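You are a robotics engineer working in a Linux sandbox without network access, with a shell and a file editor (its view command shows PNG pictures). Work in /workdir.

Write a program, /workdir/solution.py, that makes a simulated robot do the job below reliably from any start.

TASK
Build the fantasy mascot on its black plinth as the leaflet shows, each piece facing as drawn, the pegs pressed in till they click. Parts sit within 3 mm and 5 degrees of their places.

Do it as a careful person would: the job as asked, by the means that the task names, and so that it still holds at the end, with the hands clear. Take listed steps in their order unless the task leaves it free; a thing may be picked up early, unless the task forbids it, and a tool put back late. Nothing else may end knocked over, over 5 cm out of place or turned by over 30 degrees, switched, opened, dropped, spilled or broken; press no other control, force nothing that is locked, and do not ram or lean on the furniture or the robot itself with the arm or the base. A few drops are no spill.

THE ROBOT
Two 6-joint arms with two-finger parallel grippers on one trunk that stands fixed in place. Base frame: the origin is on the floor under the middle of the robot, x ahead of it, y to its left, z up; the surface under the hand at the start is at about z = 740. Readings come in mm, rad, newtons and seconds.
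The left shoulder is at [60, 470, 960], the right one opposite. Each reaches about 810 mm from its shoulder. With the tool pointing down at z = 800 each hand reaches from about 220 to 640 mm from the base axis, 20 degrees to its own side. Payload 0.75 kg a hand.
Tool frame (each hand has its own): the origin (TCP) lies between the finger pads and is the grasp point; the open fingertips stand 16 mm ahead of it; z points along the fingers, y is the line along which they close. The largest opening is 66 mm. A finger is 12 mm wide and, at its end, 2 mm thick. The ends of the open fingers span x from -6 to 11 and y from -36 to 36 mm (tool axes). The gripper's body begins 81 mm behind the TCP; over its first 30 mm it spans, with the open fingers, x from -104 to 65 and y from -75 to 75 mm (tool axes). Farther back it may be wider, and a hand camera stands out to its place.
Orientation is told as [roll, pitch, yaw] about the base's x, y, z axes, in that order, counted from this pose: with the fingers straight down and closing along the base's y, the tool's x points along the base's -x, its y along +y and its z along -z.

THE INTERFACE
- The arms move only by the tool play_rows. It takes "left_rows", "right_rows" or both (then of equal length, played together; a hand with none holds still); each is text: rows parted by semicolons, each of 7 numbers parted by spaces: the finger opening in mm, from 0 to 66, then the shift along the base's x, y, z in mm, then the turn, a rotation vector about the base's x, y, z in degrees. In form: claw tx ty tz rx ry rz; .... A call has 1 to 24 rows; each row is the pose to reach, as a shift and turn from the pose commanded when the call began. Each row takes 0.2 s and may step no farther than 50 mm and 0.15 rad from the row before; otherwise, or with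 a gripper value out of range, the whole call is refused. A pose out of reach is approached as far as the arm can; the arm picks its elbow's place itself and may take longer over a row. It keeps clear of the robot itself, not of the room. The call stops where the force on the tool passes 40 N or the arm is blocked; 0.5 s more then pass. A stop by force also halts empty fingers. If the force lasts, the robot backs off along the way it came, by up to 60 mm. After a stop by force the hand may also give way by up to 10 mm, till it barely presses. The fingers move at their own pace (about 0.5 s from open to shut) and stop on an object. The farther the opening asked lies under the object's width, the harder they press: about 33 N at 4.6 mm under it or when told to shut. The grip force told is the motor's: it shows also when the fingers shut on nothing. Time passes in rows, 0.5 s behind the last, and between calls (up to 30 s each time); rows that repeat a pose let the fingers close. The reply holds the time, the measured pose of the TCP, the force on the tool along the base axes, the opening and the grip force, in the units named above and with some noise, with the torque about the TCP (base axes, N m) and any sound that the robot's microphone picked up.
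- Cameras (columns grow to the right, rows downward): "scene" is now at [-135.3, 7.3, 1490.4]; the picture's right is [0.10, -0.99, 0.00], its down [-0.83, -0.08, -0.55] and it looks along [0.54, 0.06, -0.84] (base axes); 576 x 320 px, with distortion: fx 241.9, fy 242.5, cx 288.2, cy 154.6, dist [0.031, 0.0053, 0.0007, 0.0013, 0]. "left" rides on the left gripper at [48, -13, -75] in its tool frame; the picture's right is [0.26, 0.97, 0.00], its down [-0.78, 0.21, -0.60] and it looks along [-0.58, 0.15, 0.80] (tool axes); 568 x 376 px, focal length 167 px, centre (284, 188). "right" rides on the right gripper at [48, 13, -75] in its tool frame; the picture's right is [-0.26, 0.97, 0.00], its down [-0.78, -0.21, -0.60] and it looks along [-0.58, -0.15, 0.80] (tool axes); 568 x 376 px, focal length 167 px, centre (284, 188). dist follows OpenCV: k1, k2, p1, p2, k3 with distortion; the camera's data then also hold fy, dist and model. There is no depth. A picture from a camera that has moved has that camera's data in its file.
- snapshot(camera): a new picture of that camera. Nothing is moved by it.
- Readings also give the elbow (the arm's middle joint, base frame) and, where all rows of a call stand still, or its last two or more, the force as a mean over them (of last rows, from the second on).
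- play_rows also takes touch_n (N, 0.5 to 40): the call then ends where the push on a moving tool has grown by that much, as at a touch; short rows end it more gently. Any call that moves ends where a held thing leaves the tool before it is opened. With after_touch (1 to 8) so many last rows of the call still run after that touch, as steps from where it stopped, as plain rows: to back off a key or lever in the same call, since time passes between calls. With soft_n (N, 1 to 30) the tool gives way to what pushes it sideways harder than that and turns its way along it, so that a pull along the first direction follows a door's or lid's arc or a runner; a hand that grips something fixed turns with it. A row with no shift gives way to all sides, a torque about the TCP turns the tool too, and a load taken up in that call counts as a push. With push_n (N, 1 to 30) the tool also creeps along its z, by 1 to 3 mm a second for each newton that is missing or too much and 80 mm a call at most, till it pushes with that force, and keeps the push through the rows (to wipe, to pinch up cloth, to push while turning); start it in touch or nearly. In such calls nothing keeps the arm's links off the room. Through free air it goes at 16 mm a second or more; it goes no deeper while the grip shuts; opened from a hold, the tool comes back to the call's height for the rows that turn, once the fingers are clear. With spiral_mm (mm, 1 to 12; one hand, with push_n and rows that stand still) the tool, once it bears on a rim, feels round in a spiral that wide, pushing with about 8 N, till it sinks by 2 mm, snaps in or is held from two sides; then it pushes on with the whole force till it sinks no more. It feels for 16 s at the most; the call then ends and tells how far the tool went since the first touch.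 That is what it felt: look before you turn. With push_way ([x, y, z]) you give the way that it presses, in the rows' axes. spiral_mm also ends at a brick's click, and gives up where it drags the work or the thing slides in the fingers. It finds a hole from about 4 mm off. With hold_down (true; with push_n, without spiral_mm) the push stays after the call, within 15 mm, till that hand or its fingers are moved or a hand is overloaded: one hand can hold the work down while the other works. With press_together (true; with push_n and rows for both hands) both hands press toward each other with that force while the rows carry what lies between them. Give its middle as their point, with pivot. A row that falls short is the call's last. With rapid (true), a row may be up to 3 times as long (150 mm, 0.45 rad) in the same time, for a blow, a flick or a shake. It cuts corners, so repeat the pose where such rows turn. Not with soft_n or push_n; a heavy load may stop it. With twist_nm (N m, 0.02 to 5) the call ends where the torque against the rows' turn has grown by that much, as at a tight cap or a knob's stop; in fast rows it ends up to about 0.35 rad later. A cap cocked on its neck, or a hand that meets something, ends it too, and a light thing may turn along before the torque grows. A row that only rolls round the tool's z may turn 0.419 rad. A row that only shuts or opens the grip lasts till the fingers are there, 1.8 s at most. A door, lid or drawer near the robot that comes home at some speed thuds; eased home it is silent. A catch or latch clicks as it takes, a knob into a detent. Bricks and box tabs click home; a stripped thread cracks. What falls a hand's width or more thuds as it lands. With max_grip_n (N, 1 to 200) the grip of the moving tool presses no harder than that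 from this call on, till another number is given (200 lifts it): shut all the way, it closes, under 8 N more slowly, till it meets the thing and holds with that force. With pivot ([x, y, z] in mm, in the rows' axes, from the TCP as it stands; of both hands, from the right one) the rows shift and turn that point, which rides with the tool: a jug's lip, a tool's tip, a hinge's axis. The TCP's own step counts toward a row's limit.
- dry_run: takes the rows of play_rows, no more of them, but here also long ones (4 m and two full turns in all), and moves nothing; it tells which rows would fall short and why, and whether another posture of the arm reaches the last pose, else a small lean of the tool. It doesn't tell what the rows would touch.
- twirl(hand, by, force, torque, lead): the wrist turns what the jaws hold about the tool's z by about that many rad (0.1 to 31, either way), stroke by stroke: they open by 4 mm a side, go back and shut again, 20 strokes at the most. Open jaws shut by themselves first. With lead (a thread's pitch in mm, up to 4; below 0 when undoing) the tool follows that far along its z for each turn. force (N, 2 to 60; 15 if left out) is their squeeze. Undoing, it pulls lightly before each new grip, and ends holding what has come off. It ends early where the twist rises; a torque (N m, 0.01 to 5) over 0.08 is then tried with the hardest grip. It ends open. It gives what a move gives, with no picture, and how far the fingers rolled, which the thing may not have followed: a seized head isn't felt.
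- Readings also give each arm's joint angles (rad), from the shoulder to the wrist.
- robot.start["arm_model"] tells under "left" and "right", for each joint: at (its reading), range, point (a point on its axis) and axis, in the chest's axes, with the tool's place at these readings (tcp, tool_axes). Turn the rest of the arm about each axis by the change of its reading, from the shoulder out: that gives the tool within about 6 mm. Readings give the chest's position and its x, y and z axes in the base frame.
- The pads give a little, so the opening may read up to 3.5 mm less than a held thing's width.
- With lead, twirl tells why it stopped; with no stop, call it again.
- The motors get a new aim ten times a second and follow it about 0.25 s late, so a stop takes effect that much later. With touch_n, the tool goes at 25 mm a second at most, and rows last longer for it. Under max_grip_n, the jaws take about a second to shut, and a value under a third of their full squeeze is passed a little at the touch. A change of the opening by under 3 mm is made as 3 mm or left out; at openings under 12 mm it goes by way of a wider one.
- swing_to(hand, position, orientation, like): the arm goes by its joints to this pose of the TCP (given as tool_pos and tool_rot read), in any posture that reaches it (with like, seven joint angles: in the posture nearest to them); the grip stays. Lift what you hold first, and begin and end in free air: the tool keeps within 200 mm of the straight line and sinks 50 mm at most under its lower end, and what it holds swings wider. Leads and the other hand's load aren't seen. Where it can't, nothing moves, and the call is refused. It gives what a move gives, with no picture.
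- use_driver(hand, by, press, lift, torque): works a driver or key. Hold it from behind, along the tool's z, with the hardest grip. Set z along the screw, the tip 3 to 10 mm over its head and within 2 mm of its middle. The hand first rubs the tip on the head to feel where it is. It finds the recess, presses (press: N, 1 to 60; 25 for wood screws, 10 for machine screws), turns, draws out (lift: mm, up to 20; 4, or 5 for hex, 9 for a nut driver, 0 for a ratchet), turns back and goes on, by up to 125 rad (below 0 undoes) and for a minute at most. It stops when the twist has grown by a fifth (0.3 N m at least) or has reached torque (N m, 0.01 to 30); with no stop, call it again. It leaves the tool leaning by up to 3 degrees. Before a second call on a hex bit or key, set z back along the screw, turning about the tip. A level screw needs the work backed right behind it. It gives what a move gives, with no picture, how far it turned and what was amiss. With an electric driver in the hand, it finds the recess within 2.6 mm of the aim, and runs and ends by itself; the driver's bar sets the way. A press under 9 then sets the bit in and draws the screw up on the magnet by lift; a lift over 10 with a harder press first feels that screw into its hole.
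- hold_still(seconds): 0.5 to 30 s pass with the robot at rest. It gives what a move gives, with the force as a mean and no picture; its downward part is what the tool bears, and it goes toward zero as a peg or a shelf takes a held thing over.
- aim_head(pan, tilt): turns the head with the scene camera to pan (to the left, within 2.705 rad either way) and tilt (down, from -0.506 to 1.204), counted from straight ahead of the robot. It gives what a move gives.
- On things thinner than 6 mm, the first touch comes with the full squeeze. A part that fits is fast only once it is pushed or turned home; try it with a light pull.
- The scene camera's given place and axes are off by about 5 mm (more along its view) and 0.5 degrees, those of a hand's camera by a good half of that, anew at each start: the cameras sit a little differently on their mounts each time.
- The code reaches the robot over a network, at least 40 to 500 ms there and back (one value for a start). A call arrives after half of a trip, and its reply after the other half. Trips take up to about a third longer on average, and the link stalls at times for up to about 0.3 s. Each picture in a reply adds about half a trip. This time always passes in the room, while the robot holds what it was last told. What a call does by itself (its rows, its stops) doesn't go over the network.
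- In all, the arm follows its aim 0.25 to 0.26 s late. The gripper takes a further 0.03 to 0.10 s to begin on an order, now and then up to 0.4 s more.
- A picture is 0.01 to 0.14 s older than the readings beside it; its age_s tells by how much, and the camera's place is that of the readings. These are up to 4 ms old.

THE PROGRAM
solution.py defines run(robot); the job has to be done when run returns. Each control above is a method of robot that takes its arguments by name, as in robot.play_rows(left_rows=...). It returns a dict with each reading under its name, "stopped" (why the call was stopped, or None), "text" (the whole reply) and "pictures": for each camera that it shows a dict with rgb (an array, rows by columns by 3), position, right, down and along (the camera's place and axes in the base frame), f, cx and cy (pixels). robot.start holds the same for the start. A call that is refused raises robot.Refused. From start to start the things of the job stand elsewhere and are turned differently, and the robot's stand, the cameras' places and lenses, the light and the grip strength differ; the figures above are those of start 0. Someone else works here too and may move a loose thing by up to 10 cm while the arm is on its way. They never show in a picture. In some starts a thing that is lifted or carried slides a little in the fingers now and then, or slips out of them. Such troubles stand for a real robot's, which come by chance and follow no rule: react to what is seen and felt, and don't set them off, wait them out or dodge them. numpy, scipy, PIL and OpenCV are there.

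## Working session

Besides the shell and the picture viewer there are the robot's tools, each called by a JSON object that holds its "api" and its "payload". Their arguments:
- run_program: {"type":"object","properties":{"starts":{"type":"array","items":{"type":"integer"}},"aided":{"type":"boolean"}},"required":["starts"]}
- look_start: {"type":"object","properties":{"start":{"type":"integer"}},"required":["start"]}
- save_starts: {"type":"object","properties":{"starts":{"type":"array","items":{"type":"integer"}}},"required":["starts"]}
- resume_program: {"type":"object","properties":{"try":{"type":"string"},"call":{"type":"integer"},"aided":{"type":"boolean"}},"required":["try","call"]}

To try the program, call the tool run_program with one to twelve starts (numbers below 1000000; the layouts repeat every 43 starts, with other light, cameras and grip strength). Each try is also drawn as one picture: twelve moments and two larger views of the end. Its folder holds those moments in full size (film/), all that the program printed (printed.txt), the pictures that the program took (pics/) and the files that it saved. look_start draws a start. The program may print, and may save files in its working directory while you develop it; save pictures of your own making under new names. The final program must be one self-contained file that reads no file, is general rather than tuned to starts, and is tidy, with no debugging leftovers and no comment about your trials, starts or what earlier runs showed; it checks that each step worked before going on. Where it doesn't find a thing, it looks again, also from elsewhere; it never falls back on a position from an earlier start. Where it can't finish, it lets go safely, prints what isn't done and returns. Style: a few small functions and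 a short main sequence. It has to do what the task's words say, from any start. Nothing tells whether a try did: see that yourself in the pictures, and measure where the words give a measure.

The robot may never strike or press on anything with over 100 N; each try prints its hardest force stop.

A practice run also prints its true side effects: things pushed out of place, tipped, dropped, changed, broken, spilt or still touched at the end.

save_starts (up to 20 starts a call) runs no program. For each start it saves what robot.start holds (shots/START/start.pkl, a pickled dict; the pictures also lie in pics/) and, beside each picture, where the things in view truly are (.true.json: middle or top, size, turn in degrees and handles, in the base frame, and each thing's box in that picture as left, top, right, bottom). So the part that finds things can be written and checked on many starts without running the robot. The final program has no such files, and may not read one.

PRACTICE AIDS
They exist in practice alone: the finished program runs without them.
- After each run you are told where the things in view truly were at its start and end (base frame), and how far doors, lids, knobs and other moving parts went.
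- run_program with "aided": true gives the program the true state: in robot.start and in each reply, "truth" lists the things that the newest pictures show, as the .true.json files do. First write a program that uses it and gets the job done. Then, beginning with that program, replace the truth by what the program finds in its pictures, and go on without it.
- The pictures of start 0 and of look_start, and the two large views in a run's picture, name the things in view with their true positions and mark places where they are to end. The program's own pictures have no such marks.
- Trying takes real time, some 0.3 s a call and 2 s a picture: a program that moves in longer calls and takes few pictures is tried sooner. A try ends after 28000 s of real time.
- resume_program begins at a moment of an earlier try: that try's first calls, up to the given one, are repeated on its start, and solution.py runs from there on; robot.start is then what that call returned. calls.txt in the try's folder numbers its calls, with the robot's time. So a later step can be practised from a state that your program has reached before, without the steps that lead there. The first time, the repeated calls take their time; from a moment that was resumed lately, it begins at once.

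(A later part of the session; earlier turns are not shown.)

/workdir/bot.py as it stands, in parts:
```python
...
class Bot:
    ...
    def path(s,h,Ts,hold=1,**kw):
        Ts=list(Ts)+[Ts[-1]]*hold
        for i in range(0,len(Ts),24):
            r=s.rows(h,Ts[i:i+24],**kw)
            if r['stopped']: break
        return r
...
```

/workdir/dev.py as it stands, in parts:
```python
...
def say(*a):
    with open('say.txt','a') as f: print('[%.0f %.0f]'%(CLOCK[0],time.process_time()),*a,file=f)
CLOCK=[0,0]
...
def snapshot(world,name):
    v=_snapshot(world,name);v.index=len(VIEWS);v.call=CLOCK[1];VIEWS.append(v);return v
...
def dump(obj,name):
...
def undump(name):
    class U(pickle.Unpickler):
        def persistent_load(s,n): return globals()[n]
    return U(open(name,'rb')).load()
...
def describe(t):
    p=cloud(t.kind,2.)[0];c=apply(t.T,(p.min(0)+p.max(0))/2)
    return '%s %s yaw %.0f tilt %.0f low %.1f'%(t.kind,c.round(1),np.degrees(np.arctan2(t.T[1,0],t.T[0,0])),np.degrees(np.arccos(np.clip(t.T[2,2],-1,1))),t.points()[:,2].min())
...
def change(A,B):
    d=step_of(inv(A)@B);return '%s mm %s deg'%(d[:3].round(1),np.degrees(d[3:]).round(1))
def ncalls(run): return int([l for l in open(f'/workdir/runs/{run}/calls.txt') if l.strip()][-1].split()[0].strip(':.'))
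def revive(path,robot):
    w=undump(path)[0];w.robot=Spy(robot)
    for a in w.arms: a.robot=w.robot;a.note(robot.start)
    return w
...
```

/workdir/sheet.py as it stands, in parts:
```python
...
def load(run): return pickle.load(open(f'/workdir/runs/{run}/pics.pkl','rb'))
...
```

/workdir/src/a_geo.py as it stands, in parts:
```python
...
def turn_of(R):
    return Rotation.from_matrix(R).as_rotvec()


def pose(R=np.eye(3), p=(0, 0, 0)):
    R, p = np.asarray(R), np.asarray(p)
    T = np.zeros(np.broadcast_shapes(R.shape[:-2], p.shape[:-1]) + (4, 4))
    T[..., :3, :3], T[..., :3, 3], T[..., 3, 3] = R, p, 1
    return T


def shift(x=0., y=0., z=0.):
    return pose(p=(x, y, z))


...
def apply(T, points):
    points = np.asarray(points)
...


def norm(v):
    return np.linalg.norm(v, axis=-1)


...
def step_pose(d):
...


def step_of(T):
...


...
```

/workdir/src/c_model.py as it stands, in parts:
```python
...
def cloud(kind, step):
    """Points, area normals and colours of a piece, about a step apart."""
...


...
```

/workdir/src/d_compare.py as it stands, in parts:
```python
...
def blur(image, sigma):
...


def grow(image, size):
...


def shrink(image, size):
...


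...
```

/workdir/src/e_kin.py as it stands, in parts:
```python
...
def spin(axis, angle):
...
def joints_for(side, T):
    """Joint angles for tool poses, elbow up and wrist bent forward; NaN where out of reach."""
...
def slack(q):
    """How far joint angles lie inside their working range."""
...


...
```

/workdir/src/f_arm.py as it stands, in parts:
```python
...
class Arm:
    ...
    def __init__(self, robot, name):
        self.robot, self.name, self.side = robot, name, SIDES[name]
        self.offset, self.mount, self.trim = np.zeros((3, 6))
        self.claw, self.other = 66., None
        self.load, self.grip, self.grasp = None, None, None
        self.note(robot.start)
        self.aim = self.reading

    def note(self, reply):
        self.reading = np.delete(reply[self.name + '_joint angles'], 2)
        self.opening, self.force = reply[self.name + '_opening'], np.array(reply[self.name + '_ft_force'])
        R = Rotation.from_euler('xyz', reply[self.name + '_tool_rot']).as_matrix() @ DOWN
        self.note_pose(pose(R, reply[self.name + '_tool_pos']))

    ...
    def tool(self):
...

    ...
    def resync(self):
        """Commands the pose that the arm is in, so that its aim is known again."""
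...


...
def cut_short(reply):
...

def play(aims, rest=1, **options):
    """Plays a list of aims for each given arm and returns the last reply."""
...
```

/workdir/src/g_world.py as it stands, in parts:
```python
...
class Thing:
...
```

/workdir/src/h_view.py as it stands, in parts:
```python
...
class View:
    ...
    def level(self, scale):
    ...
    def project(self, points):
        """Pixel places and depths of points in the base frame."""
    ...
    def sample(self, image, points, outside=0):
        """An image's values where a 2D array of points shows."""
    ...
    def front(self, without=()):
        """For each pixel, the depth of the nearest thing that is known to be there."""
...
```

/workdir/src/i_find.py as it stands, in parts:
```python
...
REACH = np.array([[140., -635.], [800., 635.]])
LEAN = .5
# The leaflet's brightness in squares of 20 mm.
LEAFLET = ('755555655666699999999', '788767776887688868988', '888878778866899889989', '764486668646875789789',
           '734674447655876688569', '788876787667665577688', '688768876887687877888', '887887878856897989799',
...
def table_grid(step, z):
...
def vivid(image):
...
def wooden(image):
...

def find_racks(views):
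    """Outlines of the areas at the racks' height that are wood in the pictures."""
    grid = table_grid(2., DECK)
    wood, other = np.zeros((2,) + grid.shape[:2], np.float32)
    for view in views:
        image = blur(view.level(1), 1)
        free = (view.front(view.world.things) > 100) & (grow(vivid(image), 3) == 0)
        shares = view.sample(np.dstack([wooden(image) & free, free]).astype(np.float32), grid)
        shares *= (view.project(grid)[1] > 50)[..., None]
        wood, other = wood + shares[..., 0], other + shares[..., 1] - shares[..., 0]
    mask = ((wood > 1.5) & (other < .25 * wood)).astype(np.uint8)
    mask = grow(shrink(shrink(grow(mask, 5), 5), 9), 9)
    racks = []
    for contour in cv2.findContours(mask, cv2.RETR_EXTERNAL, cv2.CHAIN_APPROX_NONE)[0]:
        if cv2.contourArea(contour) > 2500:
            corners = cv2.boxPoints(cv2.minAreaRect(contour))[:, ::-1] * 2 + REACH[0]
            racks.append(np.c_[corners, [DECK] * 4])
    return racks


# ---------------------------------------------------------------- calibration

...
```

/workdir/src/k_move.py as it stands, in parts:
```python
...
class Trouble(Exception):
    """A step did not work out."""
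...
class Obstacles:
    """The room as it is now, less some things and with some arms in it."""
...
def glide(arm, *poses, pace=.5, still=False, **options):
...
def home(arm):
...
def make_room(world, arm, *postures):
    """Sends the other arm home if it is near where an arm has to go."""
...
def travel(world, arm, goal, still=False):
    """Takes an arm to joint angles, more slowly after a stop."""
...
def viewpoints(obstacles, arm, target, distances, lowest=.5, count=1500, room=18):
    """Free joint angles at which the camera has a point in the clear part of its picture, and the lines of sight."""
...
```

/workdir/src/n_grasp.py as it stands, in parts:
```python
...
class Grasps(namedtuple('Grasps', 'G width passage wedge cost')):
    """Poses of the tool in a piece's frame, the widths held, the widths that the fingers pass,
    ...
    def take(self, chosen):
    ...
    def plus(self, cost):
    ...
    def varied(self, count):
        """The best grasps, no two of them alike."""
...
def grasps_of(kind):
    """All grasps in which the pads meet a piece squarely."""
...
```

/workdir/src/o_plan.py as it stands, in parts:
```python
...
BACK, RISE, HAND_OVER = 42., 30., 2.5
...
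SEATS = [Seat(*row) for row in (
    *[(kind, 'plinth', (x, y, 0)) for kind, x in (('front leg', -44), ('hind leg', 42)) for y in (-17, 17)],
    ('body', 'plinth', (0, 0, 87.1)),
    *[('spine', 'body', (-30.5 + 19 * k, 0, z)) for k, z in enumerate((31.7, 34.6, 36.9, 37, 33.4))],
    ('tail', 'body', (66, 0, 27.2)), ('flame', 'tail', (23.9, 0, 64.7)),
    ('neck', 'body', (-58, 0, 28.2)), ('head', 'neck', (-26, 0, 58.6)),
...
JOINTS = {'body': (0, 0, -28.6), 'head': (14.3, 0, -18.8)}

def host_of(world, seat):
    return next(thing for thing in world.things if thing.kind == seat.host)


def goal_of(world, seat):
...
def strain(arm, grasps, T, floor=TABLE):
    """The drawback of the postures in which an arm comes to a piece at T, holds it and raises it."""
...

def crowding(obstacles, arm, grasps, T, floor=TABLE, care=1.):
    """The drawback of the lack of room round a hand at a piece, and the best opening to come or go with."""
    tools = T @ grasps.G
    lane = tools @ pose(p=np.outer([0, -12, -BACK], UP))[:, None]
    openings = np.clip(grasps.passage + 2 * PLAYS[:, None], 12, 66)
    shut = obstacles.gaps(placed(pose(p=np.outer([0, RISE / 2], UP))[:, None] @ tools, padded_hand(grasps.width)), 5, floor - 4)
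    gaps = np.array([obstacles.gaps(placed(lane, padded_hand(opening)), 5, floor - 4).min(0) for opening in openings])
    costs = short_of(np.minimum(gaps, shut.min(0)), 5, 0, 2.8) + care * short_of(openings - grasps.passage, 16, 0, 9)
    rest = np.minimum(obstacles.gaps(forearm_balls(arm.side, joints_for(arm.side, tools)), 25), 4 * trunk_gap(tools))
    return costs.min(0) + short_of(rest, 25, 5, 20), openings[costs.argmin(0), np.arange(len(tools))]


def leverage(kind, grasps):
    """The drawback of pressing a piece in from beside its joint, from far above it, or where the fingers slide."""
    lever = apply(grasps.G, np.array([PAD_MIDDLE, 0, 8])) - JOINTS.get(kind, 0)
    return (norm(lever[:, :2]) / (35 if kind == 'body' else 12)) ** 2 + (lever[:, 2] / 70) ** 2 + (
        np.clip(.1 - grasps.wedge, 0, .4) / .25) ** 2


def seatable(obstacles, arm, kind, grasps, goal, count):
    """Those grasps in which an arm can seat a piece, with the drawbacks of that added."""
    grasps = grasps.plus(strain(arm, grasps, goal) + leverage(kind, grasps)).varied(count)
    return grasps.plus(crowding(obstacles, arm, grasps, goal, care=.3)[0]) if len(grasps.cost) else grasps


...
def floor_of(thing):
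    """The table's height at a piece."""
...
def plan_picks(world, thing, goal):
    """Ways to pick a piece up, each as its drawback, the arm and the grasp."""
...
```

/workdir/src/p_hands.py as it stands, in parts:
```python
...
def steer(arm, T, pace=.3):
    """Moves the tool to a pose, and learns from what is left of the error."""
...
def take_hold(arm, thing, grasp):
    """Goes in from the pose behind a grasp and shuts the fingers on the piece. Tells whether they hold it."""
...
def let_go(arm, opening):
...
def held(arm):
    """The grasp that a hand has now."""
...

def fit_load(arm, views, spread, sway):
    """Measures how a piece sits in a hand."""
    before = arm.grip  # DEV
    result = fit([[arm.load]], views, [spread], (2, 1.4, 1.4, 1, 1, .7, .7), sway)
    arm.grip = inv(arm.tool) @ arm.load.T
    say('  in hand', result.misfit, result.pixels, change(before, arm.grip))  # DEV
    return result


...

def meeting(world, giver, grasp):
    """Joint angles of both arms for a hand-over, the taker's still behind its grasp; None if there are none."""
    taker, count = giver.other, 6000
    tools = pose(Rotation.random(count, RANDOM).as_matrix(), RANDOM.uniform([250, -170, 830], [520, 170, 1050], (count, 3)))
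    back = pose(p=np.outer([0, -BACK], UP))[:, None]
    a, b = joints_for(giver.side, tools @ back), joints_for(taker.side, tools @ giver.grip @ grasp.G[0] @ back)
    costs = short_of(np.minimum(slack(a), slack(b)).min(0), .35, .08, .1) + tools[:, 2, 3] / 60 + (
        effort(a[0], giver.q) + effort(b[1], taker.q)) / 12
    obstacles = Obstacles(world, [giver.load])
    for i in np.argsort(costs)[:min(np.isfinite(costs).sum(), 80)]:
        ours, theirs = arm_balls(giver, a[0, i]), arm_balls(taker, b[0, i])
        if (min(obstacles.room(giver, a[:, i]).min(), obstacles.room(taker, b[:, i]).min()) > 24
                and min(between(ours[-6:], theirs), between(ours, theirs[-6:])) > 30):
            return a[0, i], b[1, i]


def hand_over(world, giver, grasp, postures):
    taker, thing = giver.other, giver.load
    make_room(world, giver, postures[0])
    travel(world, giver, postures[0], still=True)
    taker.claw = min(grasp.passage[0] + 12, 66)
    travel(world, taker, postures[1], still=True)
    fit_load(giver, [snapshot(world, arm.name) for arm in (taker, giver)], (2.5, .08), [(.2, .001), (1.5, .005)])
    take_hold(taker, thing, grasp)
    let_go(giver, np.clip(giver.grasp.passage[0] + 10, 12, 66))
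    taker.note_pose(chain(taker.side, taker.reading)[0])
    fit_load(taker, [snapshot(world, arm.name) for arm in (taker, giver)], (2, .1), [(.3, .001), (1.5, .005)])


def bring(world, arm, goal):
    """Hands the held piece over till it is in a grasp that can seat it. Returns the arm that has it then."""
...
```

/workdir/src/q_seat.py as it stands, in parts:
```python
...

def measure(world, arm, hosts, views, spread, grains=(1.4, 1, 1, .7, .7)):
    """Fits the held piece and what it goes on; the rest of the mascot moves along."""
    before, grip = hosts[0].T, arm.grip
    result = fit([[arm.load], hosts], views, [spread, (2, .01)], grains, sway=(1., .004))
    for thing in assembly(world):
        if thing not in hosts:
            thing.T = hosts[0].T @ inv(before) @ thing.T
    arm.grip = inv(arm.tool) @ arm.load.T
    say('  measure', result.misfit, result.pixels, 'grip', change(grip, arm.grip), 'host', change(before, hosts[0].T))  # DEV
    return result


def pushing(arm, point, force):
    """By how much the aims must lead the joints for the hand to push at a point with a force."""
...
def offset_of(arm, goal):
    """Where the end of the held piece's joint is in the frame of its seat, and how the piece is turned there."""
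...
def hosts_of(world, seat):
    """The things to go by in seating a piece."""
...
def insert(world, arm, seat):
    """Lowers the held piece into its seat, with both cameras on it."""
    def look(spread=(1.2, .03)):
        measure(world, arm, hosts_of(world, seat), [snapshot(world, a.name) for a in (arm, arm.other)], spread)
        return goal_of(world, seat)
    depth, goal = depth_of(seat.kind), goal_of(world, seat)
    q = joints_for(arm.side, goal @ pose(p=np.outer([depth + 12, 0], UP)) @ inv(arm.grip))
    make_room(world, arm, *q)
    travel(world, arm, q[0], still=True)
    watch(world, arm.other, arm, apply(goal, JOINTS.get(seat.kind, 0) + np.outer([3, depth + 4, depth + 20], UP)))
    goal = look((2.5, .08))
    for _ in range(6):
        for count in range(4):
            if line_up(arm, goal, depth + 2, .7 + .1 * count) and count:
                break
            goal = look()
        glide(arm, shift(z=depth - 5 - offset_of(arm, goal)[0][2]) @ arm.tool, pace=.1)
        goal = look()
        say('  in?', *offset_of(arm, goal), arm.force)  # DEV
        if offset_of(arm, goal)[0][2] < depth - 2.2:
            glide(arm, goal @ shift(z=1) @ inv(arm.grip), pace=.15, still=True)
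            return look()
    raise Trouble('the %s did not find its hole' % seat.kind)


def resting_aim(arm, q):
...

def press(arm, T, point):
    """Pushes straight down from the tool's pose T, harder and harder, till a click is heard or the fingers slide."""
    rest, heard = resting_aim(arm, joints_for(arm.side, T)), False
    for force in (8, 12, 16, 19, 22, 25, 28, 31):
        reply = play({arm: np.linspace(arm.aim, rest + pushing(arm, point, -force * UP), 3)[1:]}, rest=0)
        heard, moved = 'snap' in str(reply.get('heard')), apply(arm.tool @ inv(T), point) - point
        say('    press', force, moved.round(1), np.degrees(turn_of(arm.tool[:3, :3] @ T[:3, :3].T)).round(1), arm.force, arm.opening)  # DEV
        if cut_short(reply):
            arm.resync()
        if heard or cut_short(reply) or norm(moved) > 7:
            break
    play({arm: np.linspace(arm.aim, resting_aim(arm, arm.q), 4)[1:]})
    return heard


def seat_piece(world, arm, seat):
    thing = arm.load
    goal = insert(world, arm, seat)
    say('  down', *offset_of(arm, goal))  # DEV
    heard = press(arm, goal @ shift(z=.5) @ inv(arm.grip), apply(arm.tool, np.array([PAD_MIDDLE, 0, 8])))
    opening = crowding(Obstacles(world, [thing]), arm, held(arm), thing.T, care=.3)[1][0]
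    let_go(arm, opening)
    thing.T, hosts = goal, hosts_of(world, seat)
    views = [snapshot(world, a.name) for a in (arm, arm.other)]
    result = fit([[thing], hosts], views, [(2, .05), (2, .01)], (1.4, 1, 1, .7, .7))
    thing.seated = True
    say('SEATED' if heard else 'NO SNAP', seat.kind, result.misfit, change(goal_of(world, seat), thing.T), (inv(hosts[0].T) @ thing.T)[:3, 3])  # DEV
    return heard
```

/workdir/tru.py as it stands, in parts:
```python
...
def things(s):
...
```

```bash
cd /workdir && python3 - <<'E'
p='/workdir/src/i_find.py';s=open(p).read()
a=s.index('def find_racks');b=s.index('# ---------------------------------------------------------------- calibration')
s=s[:a]+'''def settle_rack(views, images, middle, sides, yaw):
    """The corners of a rack, moved to where its wood ends in the pictures."""
    halves = np.tile(RACKS[norm(RACKS - sides).argmin()] / 2, 2)
    R = spin(2, yaw + np.linspace(-.05, .05, 21)[:, None] + np.arange(4) * np.pi / 2)
    outward, along = np.add.outer(halves, np.arange(-13, 14)), np.outer(np.roll(halves, 1), np.linspace(-.85, .85, 16))
    edges = middle + np.einsum('tsij,soaj->tsoai', R, np.stack(np.broadcast_arrays(outward[..., None], along[:, None], 0), -1))
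    votes = 0
    for view, image in zip(views, images):
        facing = R[10, :, :, 0] @ (view.C[:3, 3] - middle) > halves
        points = edges - np.outer(facing, (DECK - TABLE) * UP)[:, None, None]
        warmth, free = view.sample(image, points.reshape(-1, 16, 3)).T.swapaxes(1, 2).reshape(2, *points.shape[:-1])
        free = (free[:, :, 2:] * free[:, :, :-2] > .9) & (view.project(points[:, :, :1])[1] > 50)
        votes += ((warmth[:, :, :-2] - warmth[:, :, 2:]) * free).sum(-1)
    votes = votes[:, :2] + votes[:, 2:, ::-1]
    best = votes.max(2).sum(1).argmax()
    corners = np.array([[1, 1], [-1, 1], [-1, -1], [1, -1]]) * halves[:2] + votes[best].argmax(1) - 12
    return middle + corners @ R[best, 0, :, :2].T


def find_racks(views):
    """Outlines of the areas at the racks' height that are wood in the pictures."""
    grid, images = table_grid(2., DECK), []
    wood, other = np.zeros((2,) + grid.shape[:2], np.float32)
    for view in views:
        image = blur(view.level(1), 1)
        free = (view.front(view.world.things) > 100) & (grow(vivid(image), 3) == 0)
        images.append(np.dstack([(image[..., 0] - image[..., 2]) / (image.sum(2) + 20), free]).astype(np.float32))
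        shares = view.sample(np.dstack([wooden(image) & free, free]).astype(np.float32), grid)
        shares *= (view.project(grid)[1] > 50)[..., None]
        wood, other = wood + shares[..., 0], other + shares[..., 1] - shares[..., 0]
    mask = ((wood > 1.5) & (other < .25 * wood)).astype(np.uint8)
    mask = grow(shrink(shrink(grow(mask, 5), 5), 9), 9)
    racks = []
    for contour in cv2.findContours(mask.T.copy(), cv2.RETR_EXTERNAL, cv2.CHAIN_APPROX_NONE)[0]:
        if cv2.contourArea(contour) > 2500:
            middle, sides, degrees = cv2.minAreaRect(2 * contour)
            racks.append(settle_rack(views, images, np.r_[middle + REACH[0], DECK], sides, np.radians(degrees)))
    return racks


'''+s[b:]
s=s.replace("LEAN = .5\n","LEAN = .5\nRACKS = np.array([[140, 211], [211, 140], [221, 221]])\n")
open(p,'w').write(s)
p='/workdir/src/o_plan.py';s=open(p).read()
s=s.replace('''def crowding(obstacles, arm, grasps, T, floor=TABLE, care=1.):
    """The drawback of the lack of room round a hand at a piece, and the best opening to come or go with."""
''','''def crowding(obstacles, arm, grasps, T, floor=None):
    """The drawback of the lack of room round a hand at a piece, and the best opening to come or go with.

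    At a piece that lies on a floor, the fingers want more play and may brush the neighbours.
    """
    care, least, floor = (1, -3.5, floor) if floor else (.3, 0, TABLE)
''')
s=s.replace("5, floor - 4)","5, floor - 7)").replace("shut.min(0)), 5, 0, 2.8)","shut.min(0)), 5, least, 2.8)").replace(", goal, care=.3)",", goal)")
open(p,'w').write(s)
p='/workdir/src/q_seat.py';s=open(p).read()
s=s.replace("thing.T, care=.3)","thing.T)")
open(p,'w').write(s)
E
cat > t.py <<'E'
from dev import *
for run in '016_start8 016_start39 017_start5 017_start9 017_start17 017_start19 017_start29 017_start32'.split():
    D=undump(f'runs/{run}/survey.pkl');w=D[0];V=D[2];R=w.racks;w.racks=[];things=w.things;w.things=things[:1]
    t0=time.time();w.racks=find_racks(V);w.things=things
    print(run,[(r.mean(0)[:2].round(),norm(r[1]-r[0]).round()) for r in w.racks],[r.mean(0)[:2].round() for r in R],time.time()-t0)
    if len(things)==21: w.clutter=np.zeros((0,3))
    dump(D,f'runs/{run}/survey.pkl')
E
timeout 500 python3 t.py; (timeout 400 python3 tp.py 016_start8 016_start39 017_start5 017_start9 > /tmp/a.txt &  timeout 400 python3 tp.py 017_start17 017_start19 017_start29 017_start32 > /tmp/b.txt; wait); cat /tmp/a.txt /tmp/b.txt
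```

```text
016_start8 [(array([405., 177.]), np.float64(211.0)), (array([ 375., -343.]), np.float64(221.0))] [array([405., 175.]), array([ 376., -343.])] 0.8952312469482422
016_start39 [(array([404., 232.]), np.float64(211.0)), (array([ 363., -284.]), np.float64(221.0))] [array([404., 232.]), array([ 362., -285.])] 0.8996503353118896
017_start5 [(array([546., 290.]), np.float64(140.0)), (array([ 527., -281.]), np.float64(221.0))] [array([542., 286.]), array([ 520., -281.])] 0.7385690212249756
017_start9 [(array([430., 239.]), np.float64(211.0)), (array([ 440., -274.]), np.float64(221.0))] [array([428., 238.]), array([ 440., -272.])] 0.7215240001678467
017_start17 [(array([507., 337.]), np.float64(211.0)), (array([ 474., -182.]), np.float64(221.0))] [array([506., 336.]), array([ 471., -181.])] 0.7900238037109375
017_start19 [(array([460., 246.]), np.float64(140.0)), (array([ 428., -277.]), np.float64(221.0))] [array([459., 249.]), array([ 428., -276.])] 0.7547092437744141
017_start29 [(array([505., 184.]), np.float64(211.0)), (array([ 480., -325.]), np.float64(221.0))] [array([506., 183.]), array([ 480., -324.])] 0.7534198760986328
017_start32 [(array([499., 287.]), np.float64(211.0)), (array([ 475., -239.]), np.float64(221.0))] [array([498., 287.]), array([ 474., -241.])] 0.7744553089141846
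016_start8 21 plinth [368.8 -64.2 762. ] yaw -91 tilt 0 low 761.8
    front leg l1 3.2, front leg r1 4.2, hind leg r0 4.0, hind leg r1 7.5, body l0 2.3, spine r0 1.4, spine r0 1.4, spine r0 0.8, spine r0 1.4, spine r0 1.4, tail l1 5.0, flame r1 3.5, neck l0 2.8, head l0 3.0, left horn r0 2.8, right horn r1 4.6, left ear r2 9.3, right ear r1 5.0, left wing r1 8.9, right wing r2 15.5 32 s
016_start39 19 plinth [360.9  -5.6 762.1] yaw -91 tilt 0 low 762.1
    front leg l0 0.3, front leg MISSING, hind leg l1 2.9, hind leg l1 4.9, body l0 2.1, spine r0 1.4, spine r0 1.4, spine r0 1.4, spine r0 1.4, spine r0 1.4, tail l1 3.8, flame r1 3.5, neck l0 2.1, head l0 1.2, left horn MISSING, right horn l1 5.8, left ear l1 4.7, right ear r1 5.3, left wing r1 7.6, right wing r2 9.9 21 s
017_start5 20 plinth [478.9 -17.  761.4] yaw 45 tilt 0 low 761.2
    front leg l0 2.8, front leg l0 5.8, hind leg l0 3.9, hind leg MISSING, body l0 7.1, spine r0 1.4, spine r0 0.7, spine r0 2.0, spine r0 0.7, spine r0 0.8, tail l0 5.1, flame r1 6.1, neck l1 3.7, head l0 3.5, left horn r1 10.5, right horn NONE, left ear r1 5.2, right ear r1 5.8, left wing r2 22.0, right wing r1 7.7 15 s
017_start9 21 plinth [367.3 -17.5 760.4] yaw 8 tilt 0 low 760.1
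    front leg l1 12.5, front leg l0 1.8, hind leg l0 1.3, hind leg l1 3.6, body l0 2.1, spine r0 1.0, spine r0 0.9, spine r0 0.9, spine r0 0.9, spine r0 0.9, tail l0 3.4, flame NONE, neck l1 3.2, head l0 0.8, left horn r0 1.7, right horn r1 3.8, left ear r1 5.3, right ear r1 6.4, left wing r2 10.1, right wing NONE 17 s
017_start17 17 plinth [455.   78.8 763.6] yaw -86 tilt 0 low 763.3
    front leg MISSING, front leg MISSING, hind leg l1 2.9, hind leg l1 3.6, body l0 2.1, spine r0 2.6, spine r0 1.6, spine r0 1.1, spine r0 1.5, spine MISSING, tail l1 13.5, flame l2 13.4, neck l0 0.9, head l0 1.1, left horn MISSING, right horn r1 3.6, left ear l1 4.4, right ear r1 5.0, left wing r1 26.2, right wing r2 14.5 24 s
017_start19 21 plinth [442.7  19.4 760.6] yaw -3 tilt 0 low 760.5
    front leg l0 4.1, front leg l0 1.8, hind leg l1 3.5, hind leg l2 7.2, body l0 2.7, spine r0 0.8, spine r0 0.9, spine r0 0.7, spine r0 1.0, spine r0 1.4, tail l1 7.8, flame l0 1.2, neck l0 1.5, head l0 1.0, left horn r0 3.5, right horn r1 4.3, left ear r1 5.3, right ear r1 4.3, left wing r2 10.6, right wing r1 6.9 20 s
017_start29 20 plinth [464.  -57.5 762.5] yaw -90 tilt 0 low 762.4
    front leg l1 3.2, front leg r1 4.6, hind leg l1 7.5, hind leg l1 5.3, body l0 2.6, spine r0 1.4, spine r0 1.4, spine r0 1.4, spine r0 1.4, spine r0 1.4, tail l1 3.7, flame r1 5.2, neck l2 8.6, head MISSING, left horn r0 1.6, right horn r1 4.3, left ear r1 4.3, right ear NONE, left wing r2 9.0, right wing r0 6.1 22 s
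017_start32 20 plinth [520.3  44.  760.2] yaw -106 tilt 0 low 760.1
    front leg l1 4.5, front leg l1 5.4, hind leg l1 4.0, hind leg l1 5.1, body l0 2.9, spine r0 1.9, spine r0 1.3, spine r0 1.5, spine r0 1.6, spine r0 1.4, tail l1 3.2, flame r1 4.2, neck l0 1.5, head l0 1.2, left horn MISSING, right horn r1 5.0, left ear r1 4.3, right ear r1 5.0, left wing r1 7.3, right wing r2 16.8 23 s
```

```bash
cd /workdir && cp -r src bak/src_ctx6a && python3 - <<'E'
p='/workdir/src/f_arm.py';s=open(p).read()
s=s.replace("self.claw, self.other = 66., None","self.claw, self.other, self.clicks = 66., None, 0")
s=s.replace("""        self.opening, self.force = reply""","""        self.clicks += str(reply.get('heard')).count('snap')
        self.opening, self.force = reply""")
open(p,'w').write(s)

p='/workdir/src/p_hands.py';s=open(p).read()
a=s.index('def fit_load');b=s.index('def meeting')
s=s[:a]+'''def check_hold(arm):
    if arm.opening < 1.5:
        kind, arm.load = arm.load.kind, None
        raise Trouble('the %s slipped out of the fingers' % kind)


def match(thing, views, sway, spread, pivot, scatter):
    """Fits a piece to views. If it isn't found, poses scattered about a pivot are tried. Tells whether it matches."""
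    start, fronts = thing.T, [view.front([thing]) for view in views]
    result = fit([[thing]], views, [spread], (2, 1.4, 1.4, 1, 1, .7, .7), sway, fronts)
    say('  match', thing.kind, result.misfit, result.pixels, change(inv(pivot) @ start, inv(pivot) @ thing.T))  # DEV
    if result.misfit[0] < .4:
        return True
    poses = pivot @ step_pose(RANDOM.uniform(-1, 1, (40, 6)) * scatter) @ inv(pivot) @ start
    others = [Thing(thing.kind, T) for T in [thing.T, *poses]]
    for grains, kept in (((3, 3, 2), 8), ((2, 1.4, 1.4), 2), ((1, 1, 1, .7, .7), 1)):
        results = [fit([[other]], views, [(6, .2)], grains, sway, fronts) for other in others]
        seen = np.array([result.pixels[0] for result in results])
        misfits = np.array([result.misfit[0] for result in results]) + (seen < .4 * np.median(seen))
        others = [others[i] for i in np.argsort(misfits)[:kept]]
    thing.T = others[0].T if misfits.min() < .45 else start
    say('  wide match', misfits, seen, change(inv(pivot) @ start, inv(pivot) @ others[0].T))  # DEV
    return misfits.min() < .45


def fit_load(arm, views):
    """Measures how a piece sits in a hand, where it may have slid or swung."""
    check_hold(arm)
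    sway = [(.3, .001) if view.arm is arm else (1.5, .005) for view in views]
    found = match(arm.load, views, sway, (2.5, .1), arm.tool @ shift(PAD_MIDDLE, 0, 8), [10, 1, 10, .05, .6, .05])
    arm.grip = inv(arm.tool) @ arm.load.T
    return found


def come_to(world, arm, thing, grasp, floor=None):
    """Takes an open hand to the pose behind a grasp, and looks at the piece from there."""
    arm.claw = crowding(Obstacles(world, [thing]), arm, grasp, thing.T, floor)[1][0]
    q = joints_for(arm.side, thing.T @ grasp.G[0] @ pose(p=np.outer([-BACK, 0], UP)))
    make_room(world, arm, *q)
    travel(world, arm, q[0])
    if not match(thing, [snapshot(world, arm.name)], (.3, .001), (1.5, .03), shift(*thing.middle), [8, 8, 1, .03, .03, .3]):
        raise Trouble('the %s is not where it was' % thing.kind)


def pick(world, thing, arm, grasp):
    come_to(world, arm, thing, grasp, floor_of(thing))
    take_hold(arm, thing, grasp)
    glide(arm, shift(z=RISE) @ arm.tool, pace=.25)
    fit_load(arm, [snapshot(world, arm.name)])


'''+s[b:]
s=s.replace("    fit_load(giver, [snapshot(world, arm.name) for arm in (taker, giver)], (2.5, .08), [(.2, .001), (1.5, .005)])\n",
"""    views = both_views(world)
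    fit_load(giver, views)
    fit([[thing]], views, [(2, .02)], (1, .7, .7), [(.2, .001) if view.arm is taker else (1.5, .005) for view in views])
""")
s=s.replace("    fit_load(taker, [snapshot(world, arm.name) for arm in (taker, giver)], (2, .1), [(.3, .001), (1.5, .005)])\n","    fit_load(taker, both_views(world))\n")
s=s.replace('''def check_hold''','''def both_views(world):
    return [snapshot(world, name) for name in SIDES]


def check_hold''')
open(p,'w').write(s)

p='/workdir/src/q_seat.py';s=open(p).read()
s=s.replace('''    def look(spread=(1.2, .03)):
        measure(world, arm, hosts_of(world, seat), [snapshot(world, a.name) for a in (arm, arm.other)], spread)
        return goal_of(world, seat)
''','''    def look():
        check_hold(arm)
        views, grip = both_views(world), arm.grip
        if measure(world, arm, hosts_of(world, seat), views).misfit[0] > .35 or norm(step_of(inv(grip) @ arm.grip)[:3]) > 2:
            fit_load(arm, views)
            measure(world, arm, hosts_of(world, seat), views)
        return goal_of(world, seat)
''').replace("goal = look((2.5, .08))","goal = look()").replace("views, spread, grains=(1.4, 1, 1, .7, .7)):","views):").replace("[spread, (2, .01)], grains,","[(1.5, .04), (2, .01)], (1.4, 1, 1, .7, .7),")
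a=s.index('def press(')
s=s[:a]+'''def press(arm, T, point, clicks):
    """Pushes down from the tool's pose T, harder and harder, till so many clicks have been heard or the fingers slide."""
    rest, start = resting_aim(arm, joints_for(arm.side, T)), None
    for force in (6, 10, 13, 16, 19, 22, 25, 28, 31):
        if arm.clicks >= clicks:
            break
        reply = play({arm: np.linspace(arm.aim, rest + pushing(arm, point, -force * UP), 3)[1:]}, rest=0)
        start = arm.tool if start is None else start
        moved = apply(arm.tool @ inv(start), point) - point
        say('    press', force, moved.round(1), np.degrees(turn_of(arm.tool[:3, :3] @ T[:3, :3].T)).round(1), arm.force, arm.opening)  # DEV
        if cut_short(reply):
            arm.resync()
        if cut_short(reply) or norm(moved) > 3.5:
            break
    play({arm: np.linspace(arm.aim, resting_aim(arm, arm.q), 4)[1:]})


def press_held(world, arm, goal, clicks):
    """Presses the held piece in and lets go of it."""
    thing = arm.load
    press(arm, goal @ shift(z=.5) @ inv(arm.grip), apply(arm.tool, np.array([PAD_MIDDLE, 0, 8])), clicks)
    let_go(arm, crowding(Obstacles(world, [thing]), arm, held(arm), thing.T)[1][0])
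    thing.T = goal


def best_of(options):
    """The arm with the best of its grasps, and that grasp."""
    arm = min(options, key=lambda arm: options[arm].cost.min(initial=np.inf))
    if not len(options[arm].cost):
        raise Trouble('no hand can get at the piece')
    return arm, options[arm].take([options[arm].cost.argmin()])


def press_anew(world, thing, goal, tried, clicks):
    """Takes a piece that stands loose in its seat where it widens under the fingers, and presses again."""
    grasps, obstacles = grasps_of(thing.kind), Obstacles(world, [thing])
    alike = sum(np.exp(-norm(grasps.G[:, :3, 3] - G[:3, 3]) ** 2 / 200) * (grasps.G[:, :3, 1] @ G[:3, 1]) ** 2 for G in tried)
    grasps = grasps.plus((np.clip(.3 - grasps.wedge, 0, .6) / .15) ** 2 + 2 * alike)
    arm, grasp = best_of({arm: seatable(obstacles, arm, thing.kind, grasps, goal, 200) for arm in world.arms})
    say('  ANEW', arm.name, tell(grasp))  # DEV
    tried.append(grasp.G[0])
    come_to(world, arm, thing, grasp)
    take_hold(arm, thing, grasp)
    fit_load(arm, [snapshot(world, arm.name)])
    press_held(world, arm, goal, clicks)


def poke(world, thing, spot, clicks):
    """Presses on top of a piece with the shut fingertips."""
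    points = cloud(thing.kind, 1.)[0]
    top = points[norm(points[:, :2] - spot) < 6, 2].max()
    R = Rotation.random(3000, RANDOM).as_matrix()
    R = R[R[:, 2, 2] < -.5]
    G = pose(R, np.c_[np.tile(spot, (len(R), 1)), top + np.abs(R[:, 2, :2]) @ [6, 2]]) @ shift(-PAD_MIDDLE, 0, -16)
    pokes, obstacles = Grasps(G, *np.zeros((3, len(G))), 3 + 3 * R[:, 2, 2]), Obstacles(world, [thing])
    options = {arm: pokes.plus(strain(arm, pokes, thing.T)).varied(60) for arm in world.arms}
    arm, way = best_of({arm: found.plus(crowding(obstacles, arm, found, thing.T)[0]) for arm, found in options.items()})
    say('  POKE', arm.name, spot, tell(way))  # DEV
    T, arm.claw = thing.T @ way.G[0], 0.
    q = joints_for(arm.side, shift(z=RISE) @ T)
    make_room(world, arm, q)
    travel(world, arm, q)
    for height in (8, 6):
        steer(arm, shift(z=height) @ T)
    glide(arm, T, pace=.1)
    press(arm, T, apply(T, np.array([PAD_MIDDLE, 0, 16])), clicks)
    glide(arm, shift(z=RISE) @ T)


def seat_piece(world, arm, seat):
    thing, clicks = arm.load, arm.clicks + CLICKS.get(seat.kind, 1)
    goal, tried = insert(world, arm, seat), [inv(arm.grip)]
    say('  down', *offset_of(arm, goal))  # DEV
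    press_held(world, arm, goal, clicks)
    report(world, thing, seat, arm.clicks - clicks)  # DEV
    for spot in 2 * SPOTS.get(seat.kind, [None, None]):
        if arm.clicks >= clicks:
            break
        poke(world, thing, spot, clicks) if spot else press_anew(world, thing, goal, tried, clicks)
        report(world, thing, seat, arm.clicks - clicks)  # DEV
    thing.seated = True
    return arm.clicks >= clicks
'''
open(p,'w').write(s)
p='/workdir/src/o_plan.py';s=open(p).read()
s=s.replace('''

def host_of''','''CLICKS = {'body': 4}
# Where the fingertips may press on top of a piece.
SPOTS = {'body': [(-44, 0), (42, 0)], 'head': [(14.3, 0)]}


def host_of''',1)
s=s.replace("np.clip(.1 - grasps.wedge, 0, .4) / .25) ** 2","np.clip(.15 - grasps.wedge, 0, .4) / .2) ** 2")
open(p,'w').write(s)
E
cat >> dev.py <<'E'
def tell(g): return 'cost %.1f at %s z %s y %s w %.0f p %.0f wedge %.2f'%(g.cost[0],apply(g.G[0],np.array([4,0,10.])).round(0),g.G[0,:3,2].round(2),g.G[0,:3,1].round(2),g.width[0],g.passage[0],g.wedge[0])
def report(w,thing,seat,missing):
    hosts=hosts_of(w,seat);keep=[t.T for t in [thing]+hosts]
    r=fit([[thing],hosts],both_views(w),[(2,.05),(2,.01)],(1.4,1,1,.7,.7))
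    say('SEATED' if missing>=0 else 'NO SNAP %d'%missing,seat.kind,r.misfit,r.pixels,change(goal_of(w,seat),thing.T),(inv(hosts[0].T)@thing.T)[:3,3].round(1))
    for t,T in zip([thing]+hosts,keep): t.T=T
def underside(w,arm):
    t=arm.load;best=None
    for yaw in np.arange(0,6.28,.2):
        T=pose(spin(2,yaw)@arm.tool[:3,:3],[400,60*arm.side,1060]);q=joints_for(arm.side,T)
        if best is None or slack(q)>slack(best): best=q
    make_room(w,arm,best);travel(w,arm,best,still=True);o=arm.other;old=[];out=[]
    for k in range(3):
        q,sight=viewpoints(Obstacles(w,[],[arm]),o,apply(t.T,np.array(JOINTS.get(t.kind,(0,0,0)),float)),(110,150),-1.3,20000)
        c=-4*sight@t.T[:3,2]+sum(5*np.maximum(.4-norm(sight-s),0) for s in old);i=np.argmin(c);old.append(sight[i])
        travel(w,o,q[i],still=True);V=both_views(w);fit_load(arm,V);out.append((V,t.T))
    dump((w,out),'under_%s.pkl'%t.kind);travel(w,o,home(o))
E
sed -i 's/for a in w.arms: a.robot=w.robot;a.note(robot.start)/for a in w.arms: a.robot=w.robot;a.clicks=0;a.note(robot.start)/' dev.py
cat > exp.py <<'E'
import sys; sys.path.insert(0,'/workdir')
from dev import *
def go(robot,path,call,first=0,last=20,under=()):
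    w=revive(path,robot);CLOCK[1]=call
    try:
        for k,seat in list(enumerate(SEATS))[first:last]:
            P=sorted([p+(t,) for t in w.things if t.kind==seat.kind and not t.seated for p in plan_picks(w,t,goal_of(w,seat))],key=lambda p:p[0])
            cost,arm,g,n,t=P[0];say('PLAN',k,seat.kind,arm.name,n,tell(g),describe(t))
            pick(w,t,arm,g)
            if seat.kind in under: underside(w,arm)
            arm=bring(w,arm,goal_of(w,seat));seat_piece(w,arm,seat)
            dump((w,),'ck%d_%d.pkl'%(k+1,CLOCK[1]))
    finally: dump((w,MOVES,VIEWS[-60:]),'state.pkl')
E
tail -1 runs/017_start19/calls.txt | cut -c1-100; python3 -c "
from dev import *
print(ncalls('017_start19'))"
```

```text
180 272.0 s snapshot
180
```

```bash
cd /workdir && cat > solution.py <<'E'
import sys; sys.path.insert(0,'/workdir')
from exp import *
def run(robot): go(robot,'/workdir/runs/017_start19/survey.pkl',180,0,5,('body',))
E
```

```text
(no output)
```

{"api": "resume_program", "payload": {"try": "017_start19", "call": 180}}

```text
start 19: the program crashed; ended at 427 s after 96 calls; force stops 1, the hardest at 49 N; side effects: none; picture: runs/030_start19/film.png
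truly, at the start (base frame, mm): mascot plinth middle [452.0, 11.0, 751.0], turned -3.0 degrees; mascot body middle [258.0, 135.0, 773.0], turned -79.0 degrees; front leg middle [500.0, 385.0, 749.0], turned 141.0 degrees; front leg middle [417.0, 395.0, 749.0], turned 101.0 degrees; big hind leg middle [633.0, 156.0, 754.0], turned 165.0 degrees; big hind leg middle [549.0, 372.0, 750.0], turned 18.0 degrees; back spine middle [340.0, -195.0, 771.0], turned -90.0 degrees; back spine middle [340.0, -237.0, 771.0], turned 90.0 degrees; back spine middle [341.0, -282.0, 771.0], turned 0.0 degrees; back spine middle [340.0, -327.0, 771.0], turned -90.0 degrees; back spine middle [340.0, -369.0, 771.0], turned 90.0 degrees; ruffed neck middle [244.0, 310.0, 757.0], turned 107.0 degrees; curved tail middle [533.0, 310.0, 748.0], turned -3.0 degrees; left wing middle [616.0, -186.0, 744.0], turned 114.0 degrees; right wing middle [286.0, -476.0, 747.0], turned 164.0 degrees; mascot head middle [324.0, 424.0, 761.0], turned 167.0 degrees
truly, at the end (base frame, mm): mascot plinth middle [450.0, 8.0, 751.0], turned -2.0 degrees; mascot body middle [258.0, 135.0, 773.0], turned -79.0 degrees; front leg middle [403.0, 26.0, 791.0], turned 0.0 degrees; front leg middle [402.0, -8.0, 791.0], turned -1.0 degrees; big hind leg middle [633.0, 156.0, 754.0], turned 165.0 degrees; big hind leg middle [551.0, 364.0, 750.0], turned 27.0 degrees; ruffed neck middle [244.0, 310.0, 757.0], turned 107.0 degrees; curved tail middle [533.0, 310.0, 748.0], turned -3.0 degrees; left wing middle [616.0, -186.0, 744.0], turned 114.0 degrees; right wing middle [286.0, -476.0, 747.0], turned 164.0 degrees; mascot head middle [324.0, 424.0, 761.0], turned 167.0 degrees; tail flame middle [273.0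, -36.0, 747.0], turned 85.0 degrees; right horn middle [242.0, -239.0, 747.0], turned -32.0 degrees; small drying block middle [454.0, 239.0, 751.0], turned -84.0 degrees; large drying block middle [420.0, -282.0, 751.0], turned -90.0 degrees; leaflet middle [751.0, -41.0, 873.0], turned -85.0 degrees
Traceback (most recent call last):
  File "solution.py", line 3, in run
    def run(robot): go(robot,'/workdir/runs/017_start19/survey.pkl',180,0,5,('body',))
                    ~~^^^^^^^^^^^^^^^^^^^^^^^^^^^^^^^^^^^^^^^^^^^^^^^^^^^^^^^^^^^^^^^^
  File "/workdir/exp.py", line 9, in go
    pick(w,t,arm,g)
    ~~~~^^^^^^^^^^^
  File "/workdir/src/p_hands.py", line 99, in pick
    take_hold(arm, thing, grasp)
    ~~~~~~~~~^^^^^^^^^^^^^^^^^^^
  File "/workdir/src/p_hands.py", line 33, in take_hold
    raise Trouble('the fingers missed the %s' % thing.kind)
dev.Trouble: the fingers missed the hind leg
```

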